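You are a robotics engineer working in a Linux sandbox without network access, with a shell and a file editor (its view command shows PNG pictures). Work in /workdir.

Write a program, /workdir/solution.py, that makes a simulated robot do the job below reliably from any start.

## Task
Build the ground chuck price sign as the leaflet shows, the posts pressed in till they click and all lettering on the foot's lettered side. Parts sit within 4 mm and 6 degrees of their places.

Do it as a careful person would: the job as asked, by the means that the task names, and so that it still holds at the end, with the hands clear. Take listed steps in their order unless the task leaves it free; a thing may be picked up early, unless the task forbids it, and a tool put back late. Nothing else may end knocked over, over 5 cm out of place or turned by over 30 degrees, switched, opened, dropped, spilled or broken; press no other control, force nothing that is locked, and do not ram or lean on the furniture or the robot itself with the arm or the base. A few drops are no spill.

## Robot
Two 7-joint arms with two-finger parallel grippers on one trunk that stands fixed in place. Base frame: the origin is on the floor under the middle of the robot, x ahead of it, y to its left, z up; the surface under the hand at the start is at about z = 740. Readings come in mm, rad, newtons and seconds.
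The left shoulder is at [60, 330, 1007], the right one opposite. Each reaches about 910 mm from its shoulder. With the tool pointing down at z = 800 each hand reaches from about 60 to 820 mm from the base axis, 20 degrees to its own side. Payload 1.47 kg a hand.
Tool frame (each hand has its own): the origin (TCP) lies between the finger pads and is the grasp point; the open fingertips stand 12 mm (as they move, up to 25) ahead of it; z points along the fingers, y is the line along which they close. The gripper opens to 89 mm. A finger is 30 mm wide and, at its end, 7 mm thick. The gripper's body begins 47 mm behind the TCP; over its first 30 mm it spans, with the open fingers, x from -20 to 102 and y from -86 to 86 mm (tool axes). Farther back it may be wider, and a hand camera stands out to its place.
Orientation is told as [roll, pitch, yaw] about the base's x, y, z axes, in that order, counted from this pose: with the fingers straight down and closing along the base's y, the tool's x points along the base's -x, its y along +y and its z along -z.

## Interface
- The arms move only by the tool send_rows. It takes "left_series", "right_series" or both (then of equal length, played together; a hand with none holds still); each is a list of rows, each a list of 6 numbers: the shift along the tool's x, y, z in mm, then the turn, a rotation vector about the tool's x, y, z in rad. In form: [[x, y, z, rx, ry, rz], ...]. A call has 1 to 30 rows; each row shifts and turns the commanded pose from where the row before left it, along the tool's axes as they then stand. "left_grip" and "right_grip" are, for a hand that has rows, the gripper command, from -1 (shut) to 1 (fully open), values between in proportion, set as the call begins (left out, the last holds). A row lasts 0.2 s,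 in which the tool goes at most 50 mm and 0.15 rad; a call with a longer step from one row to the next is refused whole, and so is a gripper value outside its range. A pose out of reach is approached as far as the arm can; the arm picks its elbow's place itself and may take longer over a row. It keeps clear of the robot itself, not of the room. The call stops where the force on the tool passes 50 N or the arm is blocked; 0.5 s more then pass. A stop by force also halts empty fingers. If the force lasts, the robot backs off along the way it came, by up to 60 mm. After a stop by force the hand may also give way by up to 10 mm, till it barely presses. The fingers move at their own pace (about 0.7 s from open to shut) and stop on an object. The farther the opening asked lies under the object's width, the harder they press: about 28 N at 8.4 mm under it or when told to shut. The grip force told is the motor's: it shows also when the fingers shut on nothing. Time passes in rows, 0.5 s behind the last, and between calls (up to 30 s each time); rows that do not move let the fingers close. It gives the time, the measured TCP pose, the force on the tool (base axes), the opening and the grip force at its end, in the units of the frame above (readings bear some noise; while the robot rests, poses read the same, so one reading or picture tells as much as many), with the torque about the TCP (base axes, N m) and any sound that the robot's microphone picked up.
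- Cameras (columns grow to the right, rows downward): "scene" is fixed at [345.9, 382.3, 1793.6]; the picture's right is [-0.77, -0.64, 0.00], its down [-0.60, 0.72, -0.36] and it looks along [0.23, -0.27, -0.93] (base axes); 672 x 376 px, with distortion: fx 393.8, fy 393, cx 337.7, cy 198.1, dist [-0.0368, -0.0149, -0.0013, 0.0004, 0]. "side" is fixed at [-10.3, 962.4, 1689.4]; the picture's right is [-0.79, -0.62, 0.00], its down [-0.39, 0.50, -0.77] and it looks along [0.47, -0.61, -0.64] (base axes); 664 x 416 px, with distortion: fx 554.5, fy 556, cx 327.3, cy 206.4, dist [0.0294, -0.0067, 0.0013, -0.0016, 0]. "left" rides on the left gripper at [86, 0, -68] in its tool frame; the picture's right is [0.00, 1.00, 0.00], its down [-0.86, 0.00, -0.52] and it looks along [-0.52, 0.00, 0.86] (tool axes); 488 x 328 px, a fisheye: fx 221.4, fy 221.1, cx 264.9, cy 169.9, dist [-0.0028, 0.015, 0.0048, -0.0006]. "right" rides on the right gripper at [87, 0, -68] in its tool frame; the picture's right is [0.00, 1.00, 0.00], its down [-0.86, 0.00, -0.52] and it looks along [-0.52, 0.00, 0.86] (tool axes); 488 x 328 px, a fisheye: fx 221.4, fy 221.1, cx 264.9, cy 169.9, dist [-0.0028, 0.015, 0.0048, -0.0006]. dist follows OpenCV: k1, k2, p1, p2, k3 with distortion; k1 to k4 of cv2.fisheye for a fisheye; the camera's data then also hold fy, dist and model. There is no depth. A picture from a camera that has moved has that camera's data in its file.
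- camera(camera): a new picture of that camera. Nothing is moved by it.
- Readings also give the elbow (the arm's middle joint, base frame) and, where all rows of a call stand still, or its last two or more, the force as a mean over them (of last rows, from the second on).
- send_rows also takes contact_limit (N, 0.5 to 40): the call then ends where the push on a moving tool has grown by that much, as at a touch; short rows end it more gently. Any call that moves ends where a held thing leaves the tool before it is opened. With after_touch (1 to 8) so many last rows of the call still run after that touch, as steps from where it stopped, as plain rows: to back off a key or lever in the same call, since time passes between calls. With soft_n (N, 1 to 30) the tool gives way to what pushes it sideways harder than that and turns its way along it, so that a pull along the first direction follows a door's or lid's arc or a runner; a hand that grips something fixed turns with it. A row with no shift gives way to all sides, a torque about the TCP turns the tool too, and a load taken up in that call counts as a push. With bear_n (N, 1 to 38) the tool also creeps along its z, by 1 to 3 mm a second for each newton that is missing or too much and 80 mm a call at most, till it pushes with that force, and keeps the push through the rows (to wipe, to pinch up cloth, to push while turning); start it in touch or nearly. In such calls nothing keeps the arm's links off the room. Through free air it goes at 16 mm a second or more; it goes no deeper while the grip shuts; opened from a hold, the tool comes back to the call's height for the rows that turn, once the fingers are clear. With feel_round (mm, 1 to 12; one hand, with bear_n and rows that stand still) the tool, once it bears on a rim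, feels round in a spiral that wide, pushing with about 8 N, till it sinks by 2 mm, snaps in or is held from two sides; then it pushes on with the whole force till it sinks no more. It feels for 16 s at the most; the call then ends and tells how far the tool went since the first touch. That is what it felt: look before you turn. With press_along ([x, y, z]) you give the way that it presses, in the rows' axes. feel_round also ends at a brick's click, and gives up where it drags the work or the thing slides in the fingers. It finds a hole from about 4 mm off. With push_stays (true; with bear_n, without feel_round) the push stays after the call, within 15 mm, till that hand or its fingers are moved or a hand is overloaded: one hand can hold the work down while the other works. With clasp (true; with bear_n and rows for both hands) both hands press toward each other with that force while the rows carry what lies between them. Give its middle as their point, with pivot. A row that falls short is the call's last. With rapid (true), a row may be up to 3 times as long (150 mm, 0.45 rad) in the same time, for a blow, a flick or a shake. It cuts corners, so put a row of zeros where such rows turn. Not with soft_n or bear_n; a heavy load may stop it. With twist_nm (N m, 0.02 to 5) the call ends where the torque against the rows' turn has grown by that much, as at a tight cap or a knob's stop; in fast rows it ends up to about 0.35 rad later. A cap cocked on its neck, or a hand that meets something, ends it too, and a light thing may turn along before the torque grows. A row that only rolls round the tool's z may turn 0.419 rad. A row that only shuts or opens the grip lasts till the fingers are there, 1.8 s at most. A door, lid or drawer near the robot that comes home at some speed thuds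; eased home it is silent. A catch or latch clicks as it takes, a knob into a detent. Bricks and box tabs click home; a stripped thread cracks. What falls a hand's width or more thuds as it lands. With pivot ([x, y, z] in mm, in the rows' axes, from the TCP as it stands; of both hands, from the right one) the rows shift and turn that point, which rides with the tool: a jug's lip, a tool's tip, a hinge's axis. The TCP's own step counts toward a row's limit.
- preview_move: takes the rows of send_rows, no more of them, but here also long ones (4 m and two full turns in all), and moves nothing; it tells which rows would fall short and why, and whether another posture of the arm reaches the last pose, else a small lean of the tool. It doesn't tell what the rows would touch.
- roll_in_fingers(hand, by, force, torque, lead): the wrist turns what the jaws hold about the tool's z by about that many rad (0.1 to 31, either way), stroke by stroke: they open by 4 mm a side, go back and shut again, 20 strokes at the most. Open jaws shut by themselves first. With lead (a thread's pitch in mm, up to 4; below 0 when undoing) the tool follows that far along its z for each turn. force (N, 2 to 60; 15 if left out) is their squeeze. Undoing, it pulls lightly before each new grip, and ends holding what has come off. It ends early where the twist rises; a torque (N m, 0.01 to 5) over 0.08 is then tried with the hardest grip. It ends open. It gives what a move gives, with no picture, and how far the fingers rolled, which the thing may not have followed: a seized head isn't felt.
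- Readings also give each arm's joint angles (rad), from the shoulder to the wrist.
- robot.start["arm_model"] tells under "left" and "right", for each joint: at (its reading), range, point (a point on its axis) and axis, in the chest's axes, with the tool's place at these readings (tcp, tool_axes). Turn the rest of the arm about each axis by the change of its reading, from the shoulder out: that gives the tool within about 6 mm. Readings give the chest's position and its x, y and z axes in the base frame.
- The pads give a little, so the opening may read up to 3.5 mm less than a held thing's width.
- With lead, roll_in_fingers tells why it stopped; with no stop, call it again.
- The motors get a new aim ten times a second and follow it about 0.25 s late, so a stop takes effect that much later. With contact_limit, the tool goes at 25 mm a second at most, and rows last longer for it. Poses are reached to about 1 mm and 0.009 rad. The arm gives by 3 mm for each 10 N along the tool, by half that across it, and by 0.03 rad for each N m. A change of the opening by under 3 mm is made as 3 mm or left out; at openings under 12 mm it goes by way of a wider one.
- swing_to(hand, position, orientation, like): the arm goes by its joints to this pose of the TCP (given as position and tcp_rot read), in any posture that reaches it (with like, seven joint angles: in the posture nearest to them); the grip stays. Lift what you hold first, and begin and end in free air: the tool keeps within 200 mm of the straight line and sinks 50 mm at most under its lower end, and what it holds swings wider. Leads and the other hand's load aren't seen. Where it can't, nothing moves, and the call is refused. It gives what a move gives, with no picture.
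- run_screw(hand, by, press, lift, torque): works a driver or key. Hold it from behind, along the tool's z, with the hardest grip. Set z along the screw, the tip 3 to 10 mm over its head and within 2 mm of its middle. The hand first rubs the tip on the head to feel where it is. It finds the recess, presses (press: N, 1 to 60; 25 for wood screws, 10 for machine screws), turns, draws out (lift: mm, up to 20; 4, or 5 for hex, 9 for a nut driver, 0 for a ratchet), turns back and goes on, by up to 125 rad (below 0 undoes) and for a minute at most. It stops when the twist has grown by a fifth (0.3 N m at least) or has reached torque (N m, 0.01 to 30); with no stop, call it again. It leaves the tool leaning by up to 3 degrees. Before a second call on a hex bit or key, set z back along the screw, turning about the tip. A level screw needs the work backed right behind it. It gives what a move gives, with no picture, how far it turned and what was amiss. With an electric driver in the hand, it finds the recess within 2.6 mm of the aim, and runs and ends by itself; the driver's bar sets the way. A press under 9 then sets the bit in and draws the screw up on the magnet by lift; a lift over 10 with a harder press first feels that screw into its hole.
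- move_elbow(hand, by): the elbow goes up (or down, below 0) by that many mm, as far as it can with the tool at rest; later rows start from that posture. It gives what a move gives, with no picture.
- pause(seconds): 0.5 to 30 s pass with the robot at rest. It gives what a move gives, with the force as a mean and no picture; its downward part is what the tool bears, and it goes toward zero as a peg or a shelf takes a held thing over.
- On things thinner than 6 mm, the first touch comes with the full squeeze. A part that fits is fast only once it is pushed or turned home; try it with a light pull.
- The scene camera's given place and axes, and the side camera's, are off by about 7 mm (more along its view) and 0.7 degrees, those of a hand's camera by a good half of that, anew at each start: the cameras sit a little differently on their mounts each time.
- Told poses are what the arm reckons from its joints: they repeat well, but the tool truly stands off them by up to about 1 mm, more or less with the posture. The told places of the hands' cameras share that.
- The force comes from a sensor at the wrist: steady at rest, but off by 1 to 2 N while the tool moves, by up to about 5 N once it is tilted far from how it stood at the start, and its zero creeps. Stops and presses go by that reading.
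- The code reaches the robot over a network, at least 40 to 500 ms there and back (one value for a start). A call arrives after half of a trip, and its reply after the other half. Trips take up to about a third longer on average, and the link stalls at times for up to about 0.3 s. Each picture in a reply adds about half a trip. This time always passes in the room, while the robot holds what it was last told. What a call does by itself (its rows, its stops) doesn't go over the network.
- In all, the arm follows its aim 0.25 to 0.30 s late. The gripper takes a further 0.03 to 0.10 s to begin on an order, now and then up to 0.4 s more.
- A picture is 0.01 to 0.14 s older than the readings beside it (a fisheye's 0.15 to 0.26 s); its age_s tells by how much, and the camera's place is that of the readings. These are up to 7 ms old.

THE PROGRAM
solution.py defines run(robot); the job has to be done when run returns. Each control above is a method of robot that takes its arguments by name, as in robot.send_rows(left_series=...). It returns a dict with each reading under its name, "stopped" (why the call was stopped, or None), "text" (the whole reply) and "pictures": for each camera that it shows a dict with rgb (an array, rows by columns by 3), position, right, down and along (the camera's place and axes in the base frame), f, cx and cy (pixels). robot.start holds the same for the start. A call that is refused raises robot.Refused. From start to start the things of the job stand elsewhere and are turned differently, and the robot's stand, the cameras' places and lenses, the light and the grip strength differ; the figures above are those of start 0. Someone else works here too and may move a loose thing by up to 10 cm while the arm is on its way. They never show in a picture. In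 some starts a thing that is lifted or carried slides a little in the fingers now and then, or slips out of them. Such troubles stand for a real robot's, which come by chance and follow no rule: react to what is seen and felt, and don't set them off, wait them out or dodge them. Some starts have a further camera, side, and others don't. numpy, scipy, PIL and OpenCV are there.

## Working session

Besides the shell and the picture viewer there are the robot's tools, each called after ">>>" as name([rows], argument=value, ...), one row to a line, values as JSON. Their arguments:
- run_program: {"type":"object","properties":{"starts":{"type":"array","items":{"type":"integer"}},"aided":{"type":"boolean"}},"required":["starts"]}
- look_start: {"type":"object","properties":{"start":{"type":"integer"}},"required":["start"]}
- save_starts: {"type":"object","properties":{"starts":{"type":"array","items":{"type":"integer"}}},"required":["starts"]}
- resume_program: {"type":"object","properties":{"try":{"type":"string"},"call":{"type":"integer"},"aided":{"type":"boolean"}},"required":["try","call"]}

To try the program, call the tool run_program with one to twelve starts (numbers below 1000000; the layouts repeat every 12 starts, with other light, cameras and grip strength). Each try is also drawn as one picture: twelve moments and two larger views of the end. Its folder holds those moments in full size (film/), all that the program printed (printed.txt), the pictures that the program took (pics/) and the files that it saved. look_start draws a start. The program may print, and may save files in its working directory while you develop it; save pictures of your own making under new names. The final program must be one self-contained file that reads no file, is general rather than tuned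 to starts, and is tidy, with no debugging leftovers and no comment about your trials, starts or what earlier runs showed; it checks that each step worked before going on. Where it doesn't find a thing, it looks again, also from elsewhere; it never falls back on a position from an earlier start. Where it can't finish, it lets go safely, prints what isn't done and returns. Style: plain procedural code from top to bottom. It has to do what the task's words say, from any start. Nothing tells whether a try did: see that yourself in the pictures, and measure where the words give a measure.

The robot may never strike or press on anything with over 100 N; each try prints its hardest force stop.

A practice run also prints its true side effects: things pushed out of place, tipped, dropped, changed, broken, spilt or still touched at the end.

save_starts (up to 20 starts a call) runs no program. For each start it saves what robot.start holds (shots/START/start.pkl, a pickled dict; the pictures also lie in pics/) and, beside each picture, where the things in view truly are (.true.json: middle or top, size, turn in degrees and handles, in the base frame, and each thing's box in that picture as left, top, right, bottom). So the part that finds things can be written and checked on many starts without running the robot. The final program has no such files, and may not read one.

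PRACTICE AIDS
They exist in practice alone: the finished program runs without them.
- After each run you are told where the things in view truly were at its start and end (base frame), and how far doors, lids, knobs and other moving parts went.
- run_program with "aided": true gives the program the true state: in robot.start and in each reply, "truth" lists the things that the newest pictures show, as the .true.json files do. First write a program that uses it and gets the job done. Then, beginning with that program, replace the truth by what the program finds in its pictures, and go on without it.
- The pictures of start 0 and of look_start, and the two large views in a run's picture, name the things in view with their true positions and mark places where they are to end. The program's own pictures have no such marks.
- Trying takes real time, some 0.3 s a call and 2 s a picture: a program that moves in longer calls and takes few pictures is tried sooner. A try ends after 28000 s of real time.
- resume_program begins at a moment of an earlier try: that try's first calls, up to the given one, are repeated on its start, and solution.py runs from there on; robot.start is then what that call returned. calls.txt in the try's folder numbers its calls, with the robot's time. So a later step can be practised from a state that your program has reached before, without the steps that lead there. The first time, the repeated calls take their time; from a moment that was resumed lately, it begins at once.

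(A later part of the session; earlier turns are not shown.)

>>> run_program(starts=[30000,31201,32402,33603,34804,36005,37206,38407,39608,40809,42010,43211])

```text
start 30000: the program ran to its end; ended at 1655 s after 866 calls; force stops 0; side effects: none; picture: runs/034_start30000/film.png
truly, at the start (base frame, mm): price rail middle [663.0, 366.0, 751.0], turned 91.0 degrees; dollar tile middle [381.0, -216.0, 746.0], turned 12.0 degrees; figure three tile middle [586.0, -316.0, 746.0], turned -175.0 degrees; point tile middle [588.0, -198.0, 772.0], turned -106.0 degrees; figure nine tile middle [710.0, 24.0, 746.0], turned -95.0 degrees; figure eight tile middle [730.0, -96.0, 746.0], turned 174.0 degrees; ground chuck panel middle [594.0, 387.0, 774.0], turned -87.0 degrees; cross bar middle [733.0, 433.0, 755.0], turned -88.0 degrees; offer flag middle [725.0, 142.0, 777.0], turned -111.0 degrees; grooved post middle [817.0, -51.0, 828.0], turned -82.0 degrees; grooved post middle [825.0, -110.0, 828.0], turned -82.0 degrees; ground round panel middle [508.0, 430.0, 774.0], turned -90.0 degrees; panel holder middle [508.0, 430.0, 748.0], turned -90.0 degrees; panel holder middle [594.0, 387.0, 748.0], turned -87.0 degrees; figure four tile middle [528.0, -198.0, 781.0], turned -90.0 degrees; sign foot middle [608.0, 100.0, 758.0], turned -90.0 degrees
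truly, at the end (base frame, mm): price rail middle [608.0, 99.0, 787.0], turned -90.0 degrees; dollar tile middle [609.0, 177.0, 818.0], turned -90.0 degrees; figure three tile middle [609.0, 138.0, 818.0], turned -90.0 degrees; point tile middle [609.0, 99.0, 818.0], turned -90.0 degrees; figure nine tile middle [609.0, 60.0, 818.0], turned -90.0 degrees; figure eight tile middle [609.0, 21.0, 818.0], turned -90.0 degrees; ground chuck panel middle [608.0, 100.0, 876.0], turned -90.0 degrees; cross bar middle [608.0, 100.0, 918.0], turned -90.0 degrees; offer flag middle [608.0, 100.0, 949.0], turned -89.0 degrees; grooved post middle [608.0, 215.0, 835.0], turned -90.0 degrees; grooved post middle [608.0, -15.0, 835.0], turned -90.0 degrees; ground round panel middle [508.0, 430.0, 774.0], turned -90.0 degrees; panel holder middle [508.0, 430.0, 748.0], turned -90.0 degrees; figure six tile middle [528.0, -326.0, 780.0], turned -90.0 degrees; panel holder middle [594.0, 387.0, 748.0], turned -87.0 degrees
Setback: the post has slid in the fingers.
Setback: the right hand missed the tile.
Setback: the tile has moved.
Setback: the right hand missed the tile.
The sign is built.

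start 31201: the program ran to its end; ended at 1250 s after 781 calls; force stops 0; side effects: none; picture: runs/034_start31201/film.png
truly, at the start (base frame, mm): price rail middle [688.0, 382.0, 751.0], turned 100.0 degrees; dollar tile middle [400.0, -152.0, 746.0], turned -87.0 degrees; figure three tile middle [681.0, -311.0, 746.0], turned 5.0 degrees; point tile middle [465.0, 12.0, 746.0], turned 100.0 degrees; figure nine tile middle [403.0, -106.0, 746.0], turned 119.0 degrees; figure eight tile middle [886.0, -245.0, 746.0], turned 137.0 degrees; ground chuck panel middle [606.0, 301.0, 774.0], turned -93.0 degrees; cross bar middle [746.0, 345.0, 755.0], turned -90.0 degrees; offer flag middle [727.0, -96.0, 777.0], turned -73.0 degrees; grooved post middle [738.0, -235.0, 828.0], turned -90.0 degrees; grooved post middle [738.0, -295.0, 828.0], turned -90.0 degrees; figure four tile middle [528.0, -298.0, 781.0], turned -90.0 degrees; tile holder middle [528.0, -330.0, 750.0], turned -90.0 degrees; figure seven tile middle [633.0, -298.0, 781.0], turned -90.0 degrees; figure six tile middle [528.0, -426.0, 780.0], turned -90.0 degrees; tile holder middle [633.0, -330.0, 750.0], turned -90.0 degrees
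truly, at the end (base frame, mm): price rail middle [608.0, 0.0, 787.0], turned -90.0 degrees; dollar tile middle [609.0, 78.0, 818.0], turned -90.0 degrees; figure three tile middle [609.0, 39.0, 818.0], turned -90.0 degrees; point tile middle [608.0, 0.0, 818.0], turned -90.0 degrees; figure nine tile middle [609.0, -39.0, 818.0], turned -90.0 degrees; figure eight tile middle [609.0, -78.0, 818.0], turned -90.0 degrees; ground chuck panel middle [608.0, 1.0, 876.0], turned -90.0 degrees; cross bar middle [608.0, 1.0, 918.0], turned -90.0 degrees; offer flag middle [608.0, 1.0, 949.0], turned -90.0 degrees; grooved post middle [608.0, 115.0, 835.0], turned -90.0 degrees; grooved post middle [608.0, -115.0, 835.0], turned -90.0 degrees; figure six tile middle [528.0, -426.0, 780.0], turned -90.0 degrees; ground round panel middle [508.0, 330.0, 774.0], turned -90.0 degrees; panel holder middle [508.0, 330.0, 748.0], turned -90.0 degrees; figure four tile middle [528.0, -298.0, 781.0], turned -90.0 degrees; tile holder middle [528.0, -330.0, 750.0], turned -90.0 degrees
The sign is built.

start 32402: the program ran to its end; ended at 1186 s after 735 calls; force stops 0; side effects: none; picture: runs/034_start32402/film.png
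truly, at the start (base frame, mm): price rail middle [676.0, 472.0, 751.0], turned -90.0 degrees; dollar tile middle [819.0, -206.0, 746.0], turned 147.0 degrees; figure three tile middle [625.0, -403.0, 772.0], turned 59.0 degrees; point tile middle [580.0, -252.0, 746.0], turned -167.0 degrees; figure nine tile middle [558.0, -439.0, 746.0], turned 47.0 degrees; figure eight tile middle [421.0, -7.0, 746.0], turned 179.0 degrees; ground chuck panel middle [599.0, 466.0, 774.0], turned -83.0 degrees; cross bar middle [735.0, 459.0, 755.0], turned -95.0 degrees; offer flag middle [742.0, 101.0, 777.0], turned -116.0 degrees; grooved post middle [732.0, -136.0, 828.0], turned -94.0 degrees; grooved post middle [728.0, -196.0, 828.0], turned -94.0 degrees; figure four tile middle [528.0, -198.0, 781.0], turned -90.0 degrees; sign foot middle [608.0, 100.0, 758.0], turned -90.0 degrees; tile holder middle [528.0, -230.0, 750.0], turned -90.0 degrees; figure six tile middle [528.0, -326.0, 780.0], turned -90.0 degrees; figure seven tile middle [633.0, -198.0, 781.0], turned -90.0 degrees
truly, at the end (base frame, mm): price rail middle [608.0, 101.0, 787.0], turned -90.0 degrees; dollar tile middle [608.0, 179.0, 818.0], turned -90.0 degrees; figure three tile middle [609.0, 140.0, 818.0], turned -90.0 degrees; point tile middle [608.0, 101.0, 818.0], turned -90.0 degrees; figure nine tile middle [608.0, 62.0, 818.0], turned -90.0 degrees; figure eight tile middle [609.0, 23.0, 818.0], turned -90.0 degrees; ground chuck panel middle [608.0, 100.0, 876.0], turned -90.0 degrees; cross bar middle [608.0, 101.0, 918.0], turned -90.0 degrees; offer flag middle [608.0, 100.0, 949.0], turned -90.0 degrees; grooved post middle [608.0, 215.0, 835.0], turned -90.0 degrees; grooved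 post middle [608.0, -15.0, 835.0], turned -90.0 degrees; ground round panel middle [508.0, 430.0, 774.0], turned -90.0 degrees; panel holder middle [508.0, 430.0, 748.0], turned -90.0 degrees; figure six tile middle [528.0, -326.0, 780.0], turned -90.0 degrees; panel holder middle [599.0, 466.0, 748.0], turned -83.0 degrees
Setback: the post has slid in the fingers.
Setback: the post has slid in the fingers.
The sign is built.

start 33603: the program ran to its end; ended at 1720 s after 1083 calls; force stops 0; side effects: none; picture: runs/034_start33603/film.png
truly, at the start (base frame, mm): price rail middle [693.0, 395.0, 751.0], turned 101.0 degrees; dollar tile middle [423.0, -86.0, 746.0], turned 120.0 degrees; figure three tile middle [383.0, -342.0, 746.0], turned -72.0 degrees; point tile middle [815.0, -1.0, 746.0], turned -48.0 degrees; figure nine tile middle [457.0, 52.0, 746.0], turned 122.0 degrees; figure eight tile middle [631.0, -562.0, 746.0], turned 102.0 degrees; ground chuck panel middle [607.0, 333.0, 774.0], turned -83.0 degrees; cross bar middle [754.0, 362.0, 755.0], turned -91.0 degrees; offer flag middle [718.0, 12.0, 777.0], turned -100.0 degrees; grooved post middle [726.0, -179.0, 828.0], turned -75.0 degrees; grooved post middle [741.0, -237.0, 828.0], turned -75.0 degrees; ground round panel middle [508.0, 330.0, 774.0], turned -90.0 degrees; figure four tile middle [528.0, -298.0, 781.0], turned -90.0 degrees; panel holder middle [508.0, 330.0, 748.0], turned -90.0 degrees; tile holder middle [528.0, -330.0, 750.0], turned -90.0 degrees; panel holder middle [607.0, 333.0, 748.0], turned -83.0 degrees
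truly, at the end (base frame, mm): price rail middle [608.0, 0.0, 787.0], turned -90.0 degrees; dollar tile middle [609.0, 78.0, 818.0], turned -90.0 degrees; figure three tile middle [609.0, 38.0, 818.0], turned -90.0 degrees; point tile middle [609.0, 0.0, 818.0], turned -90.0 degrees; figure nine tile middle [609.0, -39.0, 818.0], turned -90.0 degrees; figure eight tile middle [608.0, -78.0, 818.0], turned -90.0 degrees; ground chuck panel middle [608.0, -1.0, 876.0], turned -90.0 degrees; cross bar middle [608.0, 0.0, 918.0], turned -90.0 degrees; offer flag middle [608.0, 0.0, 949.0], turned -90.0 degrees; grooved post middle [608.0, 115.0, 835.0], turned 90.0 degrees; grooved post middle [608.0, -115.0, 835.0], turned -90.0 degrees; figure six tile middle [528.0, -426.0, 780.0], turned -90.0 degrees; ground round panel middle [508.0, 330.0, 774.0], turned -90.0 degrees; panel holder middle [508.0, 330.0, 748.0], turned -90.0 degrees; figure four tile middle [528.0, -298.0, 781.0], turned -90.0 degrees; tile holder middle [528.0, -330.0, 750.0], turned -90.0 degrees
Setback: the tile may not lie as it seems to.
Setback: the tile has moved.
The sign is built.

start 34804: the program ran to its end; ended at 1107 s after 719 calls; force stops 0; side effects: none; picture: runs/034_start34804/film.png
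truly, at the start (base frame, mm): price rail middle [652.0, 280.0, 751.0], turned -94.0 degrees; dollar tile middle [426.0, -289.0, 746.0], turned 7.0 degrees; figure three tile middle [588.0, -310.0, 772.0], turned 51.0 degrees; point tile middle [566.0, -520.0, 746.0], turned 126.0 degrees; figure nine tile middle [849.0, -278.0, 746.0], turned -128.0 degrees; figure eight tile middle [330.0, -70.0, 746.0], turned -44.0 degrees; ground chuck panel middle [583.0, 282.0, 774.0], turned -87.0 degrees; cross bar middle [730.0, 313.0, 755.0], turned -92.0 degrees; offer flag middle [724.0, 78.0, 777.0], turned -112.0 degrees; grooved post middle [720.0, -252.0, 828.0], turned -94.0 degrees; grooved post middle [716.0, -312.0, 828.0], turned -94.0 degrees; ground round panel middle [508.0, 330.0, 774.0], turned -90.0 degrees; panel holder middle [508.0, 330.0, 748.0], turned -90.0 degrees; panel holder middle [583.0, 282.0, 748.0], turned -87.0 degrees; sign foot middle [608.0, 0.0, 758.0], turned -90.0 degrees; figure six tile middle [528.0, -426.0, 780.0], turned -90.0 degrees
truly, at the end (base frame, mm): price rail middle [608.0, 0.0, 787.0], turned -90.0 degrees; dollar tile middle [608.0, 78.0, 818.0], turned -90.0 degrees; figure three tile middle [608.0, 39.0, 818.0], turned -90.0 degrees; point tile middle [609.0, 0.0, 818.0], turned -90.0 degrees; figure nine tile middle [608.0, -39.0, 818.0], turned -90.0 degrees; figure eight tile middle [608.0, -78.0, 818.0], turned -90.0 degrees; ground chuck panel middle [608.0, 0.0, 876.0], turned -90.0 degrees; cross bar middle [608.0, 0.0, 918.0], turned -90.0 degrees; offer flag middle [609.0, 0.0, 949.0], turned -90.0 degrees; grooved post middle [608.0, 115.0, 835.0], turned -90.0 degrees; grooved post middle [608.0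, -115.0, 835.0], turned -90.0 degrees; figure six tile middle [528.0, -426.0, 780.0], turned -90.0 degrees; ground round panel middle [508.0, 330.0, 774.0], turned -90.0 degrees; panel holder middle [508.0, 330.0, 748.0], turned -90.0 degrees; figure four tile middle [528.0, -298.0, 781.0], turned -90.0 degrees; tile holder middle [528.0, -330.0, 750.0], turned -90.0 degrees
Setback: the right hand missed the tile.
Setback: the tile has moved.
The sign is built.

start 36005: the program ran to its end; ended at 1552 s after 820 calls; force stops 0; side effects: none; picture: runs/034_start36005/film.png
truly, at the start (base frame, mm): price rail middle [681.0, 385.0, 751.0], turned -87.0 degrees; dollar tile middle [633.0, -62.0, 746.0], turned -95.0 degrees; figure three tile middle [404.0, -212.0, 746.0], turned 6.0 degrees; point tile middle [461.0, 53.0, 746.0], turned -63.0 degrees; figure nine tile middle [688.0, -413.0, 746.0], turned 162.0 degrees; figure eight tile middle [413.0, -95.0, 746.0], turned -167.0 degrees; ground chuck panel middle [596.0, 446.0, 774.0], turned -82.0 degrees; cross bar middle [740.0, 425.0, 755.0], turned -95.0 degrees; offer flag middle [724.0, 174.0, 777.0], turned -87.0 degrees; grooved post middle [845.0, -14.0, 828.0], turned -93.0 degrees; grooved post middle [842.0, -74.0, 828.0], turned -93.0 degrees; figure four tile middle [528.0, -198.0, 781.0], turned -90.0 degrees; tile holder middle [528.0, -230.0, 750.0], turned -90.0 degrees; figure seven tile middle [633.0, -198.0, 781.0], turned -90.0 degrees; figure six tile middle [528.0, -326.0, 780.0], turned -90.0 degrees; tile holder middle [633.0, -230.0, 750.0], turned -90.0 degrees
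truly, at the end (base frame, mm): price rail middle [608.0, 100.0, 787.0], turned -90.0 degrees; dollar tile middle [609.0, 178.0, 818.0], turned -90.0 degrees; figure three tile middle [608.0, 139.0, 818.0], turned -90.0 degrees; point tile middle [609.0, 100.0, 818.0], turned -90.0 degrees; figure nine tile middle [609.0, 61.0, 818.0], turned -90.0 degrees; figure eight tile middle [609.0, 22.0, 818.0], turned -90.0 degrees; ground chuck panel middle [608.0, 100.0, 876.0], turned -90.0 degrees; cross bar middle [608.0, 100.0, 918.0], turned -90.0 degrees; offer flag middle [608.0, 100.0, 949.0], turned -90.0 degrees; grooved post middle [608.0, 215.0, 835.0], turned -90.0 degrees; grooved post middle [608.0, -15.0, 835.0], turned -90.0 degrees; ground round panel middle [508.0, 430.0, 774.0], turned -90.0 degrees; panel holder middle [508.0, 430.0, 748.0], turned -90.0 degrees; figure six tile middle [528.0, -326.0, 780.0], turned -90.0 degrees; panel holder middle [596.0, 446.0, 748.0], turned -82.0 degrees
Setback: the tile is not where it was.
The sign is built.

start 37206: the program ran to its end; ended at 1098 s after 691 calls; force stops 0; side effects: none; picture: runs/034_start37206/film.png
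truly, at the start (base frame, mm): price rail middle [670.0, 564.0, 751.0], turned 82.0 degrees; dollar tile middle [386.0, -45.0, 746.0], turned -111.0 degrees; figure three tile middle [731.0, 68.0, 746.0], turned -173.0 degrees; point tile middle [482.0, 254.0, 746.0], turned -171.0 degrees; figure nine tile middle [523.0, 133.0, 746.0], turned -9.0 degrees; figure eight tile middle [628.0, -337.0, 746.0], turned -76.0 degrees; ground chuck panel middle [592.0, 534.0, 774.0], turned -94.0 degrees; cross bar middle [739.0, 444.0, 755.0], turned -85.0 degrees; offer flag middle [723.0, 192.0, 777.0], turned -103.0 degrees; grooved post middle [763.0, -53.0, 828.0], turned -92.0 degrees; grooved post middle [760.0, -113.0, 828.0], turned -92.0 degrees; figure six tile middle [531.0, -260.0, 780.0], turned -80.0 degrees; ground round panel middle [508.0, 530.0, 774.0], turned -90.0 degrees; panel holder middle [508.0, 530.0, 748.0], turned -90.0 degrees
truly, at the end (base frame, mm): price rail middle [608.0, 200.0, 787.0], turned -90.0 degrees; dollar tile middle [609.0, 278.0, 818.0], turned -90.0 degrees; figure three tile middle [609.0, 239.0, 818.0], turned -90.0 degrees; point tile middle [609.0, 200.0, 818.0], turned -90.0 degrees; figure nine tile middle [609.0, 161.0, 818.0], turned -90.0 degrees; figure eight tile middle [609.0, 122.0, 818.0], turned -90.0 degrees; ground chuck panel middle [608.0, 200.0, 876.0], turned -90.0 degrees; cross bar middle [608.0, 201.0, 918.0], turned -90.0 degrees; offer flag middle [608.0, 200.0, 949.0], turned -90.0 degrees; grooved post middle [608.0, 315.0, 835.0], turned -90.0 degrees; grooved post middle [608.0, 85.0, 835.0], turned -90.0 degrees; ground round panel middle [508.0, 530.0, 774.0], turned -90.0 degrees;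 panel holder middle [508.0, 530.0, 748.0], turned -90.0 degrees; panel holder middle [592.0, 534.0, 748.0], turned -94.0 degrees
The sign is built.

start 38407: the program ran to its end; ended at 1594 s after 1017 calls; force stops 0; side effects: none; picture: runs/034_start38407/film.png
truly, at the start (base frame, mm): price rail middle [679.0, 275.0, 751.0], turned -84.0 degrees; dollar tile middle [461.0, -59.0, 746.0], turned -129.0 degrees; figure three tile middle [373.0, -110.0, 746.0], turned 27.0 degrees; point tile middle [361.0, -344.0, 746.0], turned 124.0 degrees; figure nine tile middle [716.0, -61.0, 746.0], turned -167.0 degrees; figure eight tile middle [701.0, -248.0, 746.0], turned 2.0 degrees; ground chuck panel middle [608.0, 356.0, 774.0], turned -87.0 degrees; cross bar middle [734.0, 300.0, 755.0], turned -87.0 degrees; offer flag middle [722.0, 58.0, 777.0], turned -96.0 degrees; grooved post middle [844.0, -183.0, 828.0], turned -108.0 degrees; grooved post middle [826.0, -240.0, 828.0], turned -108.0 degrees; figure six tile middle [528.0, -426.0, 780.0], turned -90.0 degrees; ground round panel middle [508.0, 330.0, 774.0], turned -90.0 degrees; panel holder middle [508.0, 330.0, 748.0], turned -90.0 degrees; tile holder middle [528.0, -330.0, 750.0], turned -90.0 degrees
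truly, at the end (base frame, mm): price rail middle [608.0, 0.0, 787.0], turned -90.0 degrees; dollar tile middle [609.0, 77.0, 818.0], turned -90.0 degrees; figure three tile middle [609.0, 39.0, 818.0], turned -90.0 degrees; point tile middle [608.0, 0.0, 818.0], turned -90.0 degrees; figure nine tile middle [608.0, -39.0, 818.0], turned -90.0 degrees; figure eight tile middle [609.0, -79.0, 818.0], turned -90.0 degrees; ground chuck panel middle [608.0, 0.0, 876.0], turned -90.0 degrees; cross bar middle [608.0, 0.0, 918.0], turned -90.0 degrees; offer flag middle [609.0, 0.0, 949.0], turned -90.0 degrees; grooved post middle [608.0, -115.0, 835.0], turned -90.0 degrees; grooved post middle [608.0, 115.0, 835.0], turned -90.0 degrees; figure six tile middle [528.0, -426.0, 780.0], turned -90.0 degrees; ground round panel middle [508.0, 330.0, 774.0], turned -90.0 degrees; panel holder middle [508.0, 330.0, 748.0], turned -90.0 degrees; figure four tile middle [528.0, -298.0, 781.0], turned -90.0 degrees; tile holder middle [528.0, -330.0, 750.0], turned -90.0 degrees
Setback: the post has slid in the fingers.
Setback: the tile slipped out of the left hand.
Setback: the tile is not in its seat.
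Setback: the panel slipped out of the left hand.
Setback: the flag has slid in the fingers.
The sign is built.

start 39608: the program ran to its end; ended at 1315 s after 827 calls; force stops 0; side effects: none; picture: runs/034_start39608/film.png
truly, at the start (base frame, mm): price rail middle [671.0, 350.0, 751.0], turned -85.0 degrees; dollar tile middle [449.0, -221.0, 746.0], turned -23.0 degrees; figure three tile middle [608.0, -460.0, 746.0], turned 121.0 degrees; point tile middle [886.0, -160.0, 746.0], turned 22.0 degrees; figure nine tile middle [481.0, 90.0, 746.0], turned 146.0 degrees; figure eight tile middle [467.0, -319.0, 754.0], turned 64.0 degrees; ground chuck panel middle [592.0, 390.0, 774.0], turned -97.0 degrees; cross bar middle [765.0, 381.0, 755.0], turned 97.0 degrees; offer flag middle [755.0, 64.0, 777.0], turned -65.0 degrees; grooved post middle [724.0, -158.0, 828.0], turned -96.0 degrees; grooved post middle [718.0, -217.0, 828.0], turned -96.0 degrees; figure four tile middle [528.0, -248.0, 781.0], turned -90.0 degrees; tile holder middle [528.0, -280.0, 750.0], turned -90.0 degrees; figure seven tile middle [633.0, -248.0, 781.0], turned -90.0 degrees; ground round panel middle [508.0, 380.0, 774.0], turned -90.0 degrees; figure six tile middle [528.0, -376.0, 780.0], turned -90.0 degrees
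truly, at the end (base frame, mm): price rail middle [608.0, 51.0, 787.0], turned -90.0 degrees; dollar tile middle [608.0, 129.0, 818.0], turned -91.0 degrees; figure three tile middle [609.0, 90.0, 818.0], turned -90.0 degrees; point tile middle [608.0, 51.0, 818.0], turned -91.0 degrees; figure nine tile middle [608.0, 12.0, 818.0], turned -90.0 degrees; figure eight tile middle [609.0, -27.0, 818.0], turned -90.0 degrees; ground chuck panel middle [608.0, 50.0, 876.0], turned -90.0 degrees; cross bar middle [608.0, 51.0, 918.0], turned 90.0 degrees; offer flag middle [609.0, 51.0, 949.0], turned -90.0 degrees; grooved post middle [608.0, 165.0, 835.0], turned -90.0 degrees; grooved post middle [608.0, -65.0, 835.0], turned -90.0 degrees; ground round panel middle [508.0, 380.0, 774.0], turned -90.0 degrees; figure six tile middle [528.0, -376.0, 780.0], turned -90.0 degrees; panel holder middle [508.0, 380.0, 748.0], turned -90.0 degrees; panel holder middle [592.0, 390.0, 748.0], turned -97.0 degrees
Setback: the tile has moved.
The sign is built.

start 40809: the program ran to its end; ended at 1223 s after 742 calls; force stops 0; side effects: none; picture: runs/034_start40809/film.png
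truly, at the start (base frame, mm): price rail middle [682.0, 355.0, 751.0], turned -90.0 degrees; dollar tile middle [714.0, -49.0, 746.0], turned -88.0 degrees; figure three tile middle [909.0, -189.0, 746.0], turned 159.0 degrees; point tile middle [426.0, 34.0, 746.0], turned 96.0 degrees; figure nine tile middle [420.0, -73.0, 746.0], turned 172.0 degrees; figure eight tile middle [498.0, -36.0, 746.0], turned -63.0 degrees; ground chuck panel middle [614.0, 330.0, 774.0], turned -94.0 degrees; cross bar middle [747.0, 417.0, 755.0], turned -83.0 degrees; offer flag middle [732.0, 91.0, 777.0], turned -100.0 degrees; grooved post middle [726.0, -276.0, 828.0], turned -84.0 degrees; grooved post middle [733.0, -336.0, 828.0], turned -84.0 degrees; ground round panel middle [508.0, 330.0, 774.0], turned -90.0 degrees; panel holder middle [508.0, 330.0, 748.0], turned -90.0 degrees; panel holder middle [614.0, 330.0, 748.0], turned -94.0 degrees; figure four tile middle [528.0, -298.0, 781.0], turned -90.0 degrees; sign foot middle [608.0, 0.0, 758.0], turned -90.0 degrees
truly, at the end (base frame, mm): price rail middle [608.0, 1.0, 787.0], turned -90.0 degrees; dollar tile middle [609.0, 78.0, 818.0], turned -90.0 degrees; figure three tile middle [609.0, 40.0, 818.0], turned -90.0 degrees; point tile middle [609.0, 1.0, 818.0], turned -90.0 degrees; figure nine tile middle [608.0, -38.0, 818.0], turned -90.0 degrees; figure eight tile middle [608.0, -77.0, 818.0], turned -90.0 degrees; ground chuck panel middle [608.0, 1.0, 876.0], turned -90.0 degrees; cross bar middle [608.0, 0.0, 918.0], turned -90.0 degrees; offer flag middle [608.0, 0.0, 949.0], turned -90.0 degrees; grooved post middle [608.0, 115.0, 835.0], turned 90.0 degrees; grooved post middle [608.0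, -115.0, 835.0], turned -90.0 degrees; figure six tile middle [528.0, -426.0, 780.0], turned -90.0 degrees; ground round panel middle [508.0, 330.0, 774.0], turned -90.0 degrees; panel holder middle [508.0, 330.0, 748.0], turned -90.0 degrees; figure four tile middle [528.0, -298.0, 781.0], turned -90.0 degrees; tile holder middle [528.0, -330.0, 750.0], turned -90.0 degrees
The sign is built.

start 42010: the program ran to its end; ended at 2190 s after 1139 calls; force stops 0; side effects: none; picture: runs/034_start42010/film.png
truly, at the start (base frame, mm): price rail middle [695.0, 331.0, 751.0], turned -95.0 degrees; dollar tile middle [515.0, -543.0, 746.0], turned -113.0 degrees; figure three tile middle [339.0, -83.0, 746.0], turned 33.0 degrees; point tile middle [858.0, -182.0, 746.0], turned 175.0 degrees; figure nine tile middle [481.0, -127.0, 746.0], turned 83.0 degrees; figure eight tile middle [718.0, -146.0, 746.0], turned 136.0 degrees; ground chuck panel middle [611.0, 301.0, 774.0], turned -99.0 degrees; cross bar middle [755.0, 375.0, 755.0], turned 92.0 degrees; offer flag middle [760.0, 37.0, 777.0], turned -109.0 degrees; grooved post middle [707.0, -291.0, 828.0], turned -82.0 degrees; grooved post middle [715.0, -350.0, 828.0], turned -82.0 degrees; figure six tile middle [528.0, -426.0, 780.0], turned -90.0 degrees; ground round panel middle [508.0, 330.0, 774.0], turned -90.0 degrees; panel holder middle [508.0, 330.0, 748.0], turned -90.0 degrees
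truly, at the end (base frame, mm): price rail middle [608.0, 0.0, 787.0], turned -90.0 degrees; dollar tile middle [609.0, 79.0, 818.0], turned -90.0 degrees; figure three tile middle [609.0, 39.0, 818.0], turned -90.0 degrees; point tile middle [608.0, 1.0, 818.0], turned -91.0 degrees; figure nine tile middle [608.0, -39.0, 818.0], turned -90.0 degrees; figure eight tile middle [608.0, -78.0, 818.0], turned -90.0 degrees; ground chuck panel middle [608.0, 0.0, 876.0], turned -90.0 degrees; cross bar middle [608.0, 1.0, 918.0], turned 90.0 degrees; offer flag middle [608.0, 1.0, 949.0], turned -90.0 degrees; grooved post middle [608.0, 115.0, 835.0], turned 90.0 degrees; grooved post middle [608.0, -115.0, 835.0], turned -90.0 degrees; figure six tile middle [528.0, -426.0, 780.0], turned -90.0 degrees; ground round panel middle [508.0, 330.0, 774.0], turned -90.0 degrees; panel holder middle [508.0, 330.0, 748.0], turned -90.0 degrees; figure four tile middle [528.0, -298.0, 781.0], turned -90.0 degrees; tile holder middle [528.0, -330.0, 750.0], turned -90.0 degrees
Setback: the left hand missed the tile.
Setback: the tile has moved.
Setback: the tile slipped out of the right hand.
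Setback: the tile slipped out of the right hand.
Setback: the left hand missed the tile.
Setback: the left hand missed the tile.
Setback: the tile slipped out of the left hand.
The sign is built.

start 43211: the program ran to its end; ended at 2391 s after 1460 calls; force stops 0; side effects: none; picture: runs/034_start43211/film.png
truly, at the start (base frame, mm): price rail middle [676.0, 470.0, 751.0], turned 97.0 degrees; dollar tile middle [471.0, 242.0, 746.0], turned -145.0 degrees; figure three tile middle [592.0, -22.0, 746.0], turned 85.0 degrees; point tile middle [455.0, 27.0, 746.0], turned 74.0 degrees; figure nine tile middle [579.0, -149.0, 746.0], turned 166.0 degrees; figure eight tile middle [432.0, -199.0, 746.0], turned -42.0 degrees; ground chuck panel middle [593.0, 464.0, 774.0], turned -91.0 degrees; cross bar middle [754.0, 454.0, 755.0], turned -88.0 degrees; offer flag middle [727.0, 169.0, 777.0], turned -114.0 degrees; grooved post middle [819.0, -16.0, 828.0], turned -98.0 degrees; grooved post middle [811.0, -75.0, 828.0], turned -98.0 degrees; figure four tile middle [528.0, -148.0, 781.0], turned -90.0 degrees; tile holder middle [528.0, -180.0, 750.0], turned -90.0 degrees; figure seven tile middle [633.0, -148.0, 781.0], turned -90.0 degrees; figure six tile middle [528.0, -276.0, 780.0], turned -90.0 degrees; tile holder middle [633.0, -180.0, 750.0], turned -90.0 degrees
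truly, at the end (base frame, mm): price rail middle [608.0, 150.0, 787.0], turned -90.0 degrees; dollar tile middle [609.0, 228.0, 818.0], turned -90.0 degrees; figure three tile middle [609.0, 189.0, 818.0], turned -90.0 degrees; point tile middle [609.0, 150.0, 818.0], turned -90.0 degrees; figure nine tile middle [609.0, 112.0, 818.0], turned -90.0 degrees; figure eight tile middle [609.0, 73.0, 818.0], turned -90.0 degrees; ground chuck panel middle [608.0, 151.0, 876.0], turned -90.0 degrees; cross bar middle [608.0, 151.0, 918.0], turned -90.0 degrees; offer flag middle [608.0, 151.0, 949.0], turned -90.0 degrees; grooved post middle [608.0, 35.0, 835.0], turned -90.0 degrees; grooved post middle [608.0, 265.0, 835.0], turned -90.0 degrees; ground round panel middle [508.0, 480.0, 774.0], turned -90.0 degrees; panel holder middle [508.0, 480.0, 748.0], turned -90.0 degrees; panel holder middle [593.0, 464.0, 748.0], turned -91.0 degrees; figure six tile middle [528.0, -276.0, 780.0], turned -90.0 degrees
Setback: the post has slid in the fingers.
Setback: the tile slipped out of the left hand.
Setback: the tile is not in its seat.
Setback: the tile may not lie as it seems to.
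Setback: the tile has moved.
Setback: the tile is not where it was.
Setback: the panel has slid in the fingers.
The sign is built.
```

```bash
cd /workdir; md5sum solution.py runs/034_start43211/solution.py; grep -n -E "^(import|from) " solution.py; grep -c -i -E "truth|inject|open\(|pickle|imwrite" solution.py; cat runs/034_start*/printed.txt | sed -E 's/(left|right) //; s/the (tile|post|panel|flag|bar|rail)/the part/' | sort | uniq -c; grep -l slipped runs/034_start*/printed.txt | wc -l
```

```text
9347f71e4998679762f11cfb895ef279  solution.py
9347f71e4998679762f11cfb895ef279  runs/034_start43211/solution.py
6:from itertools import chain, product
7:from types import SimpleNamespace as Record
9:import cv2
10:import numpy as np
11:from numpy.linalg import inv, norm
12:from scipy import ndimage
13:from scipy.sparse import csgraph
14:from scipy.spatial.transform import Rotation
0
      6 Setback: the hand missed the part.
      6 Setback: the part has moved.
      7 Setback: the part has slid in the fingers.
      2 Setback: the part is not in its seat.
      2 Setback: the part is not where it was.
      2 Setback: the part may not lie as it seems to.
      6 Setback: the part slipped out of the hand.
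     12 The sign is built.
3
```

View /workdir/runs/034_start38407/film.png

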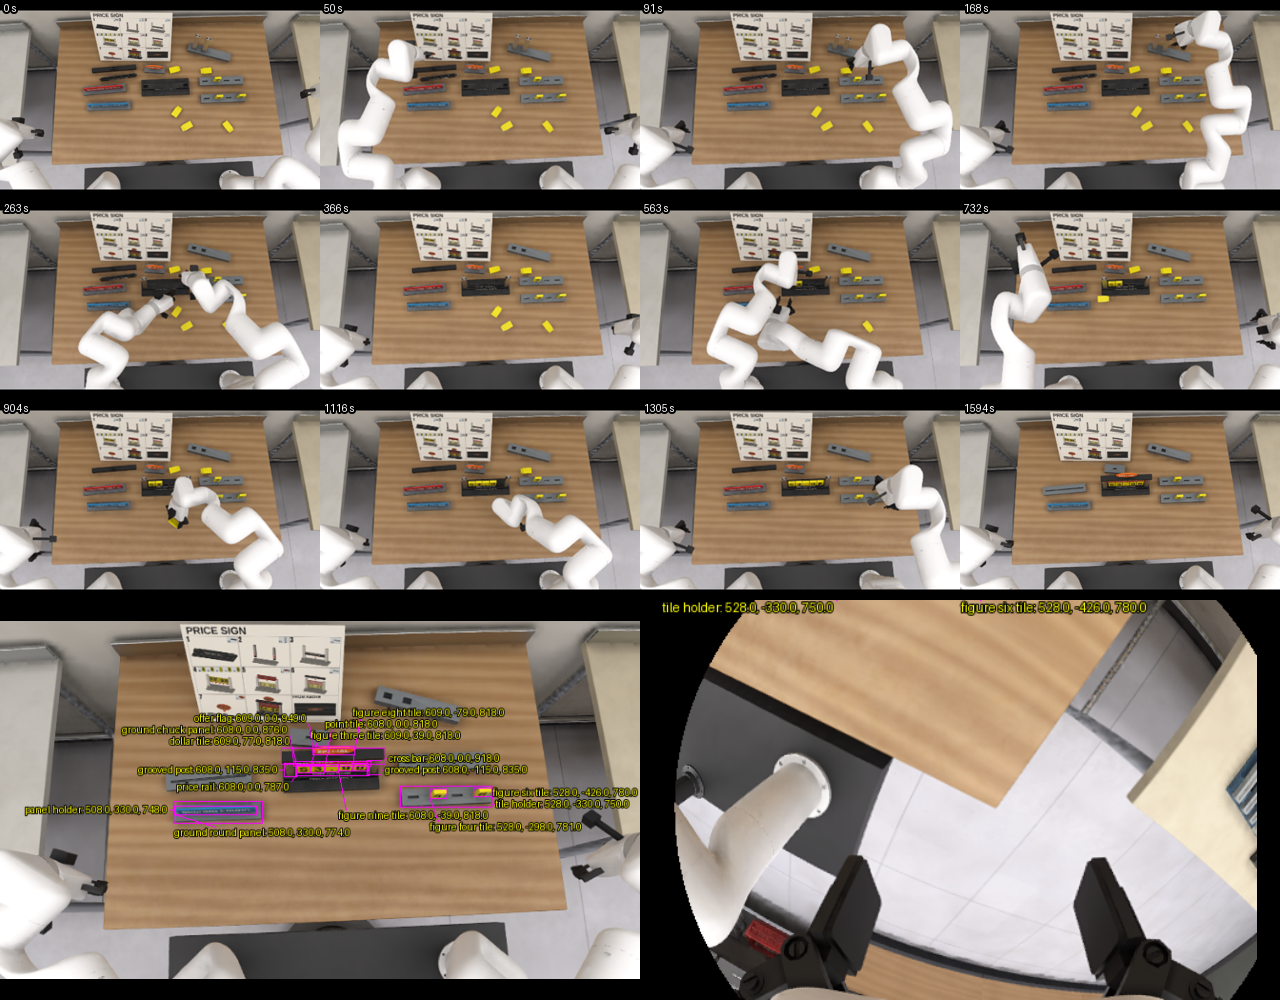

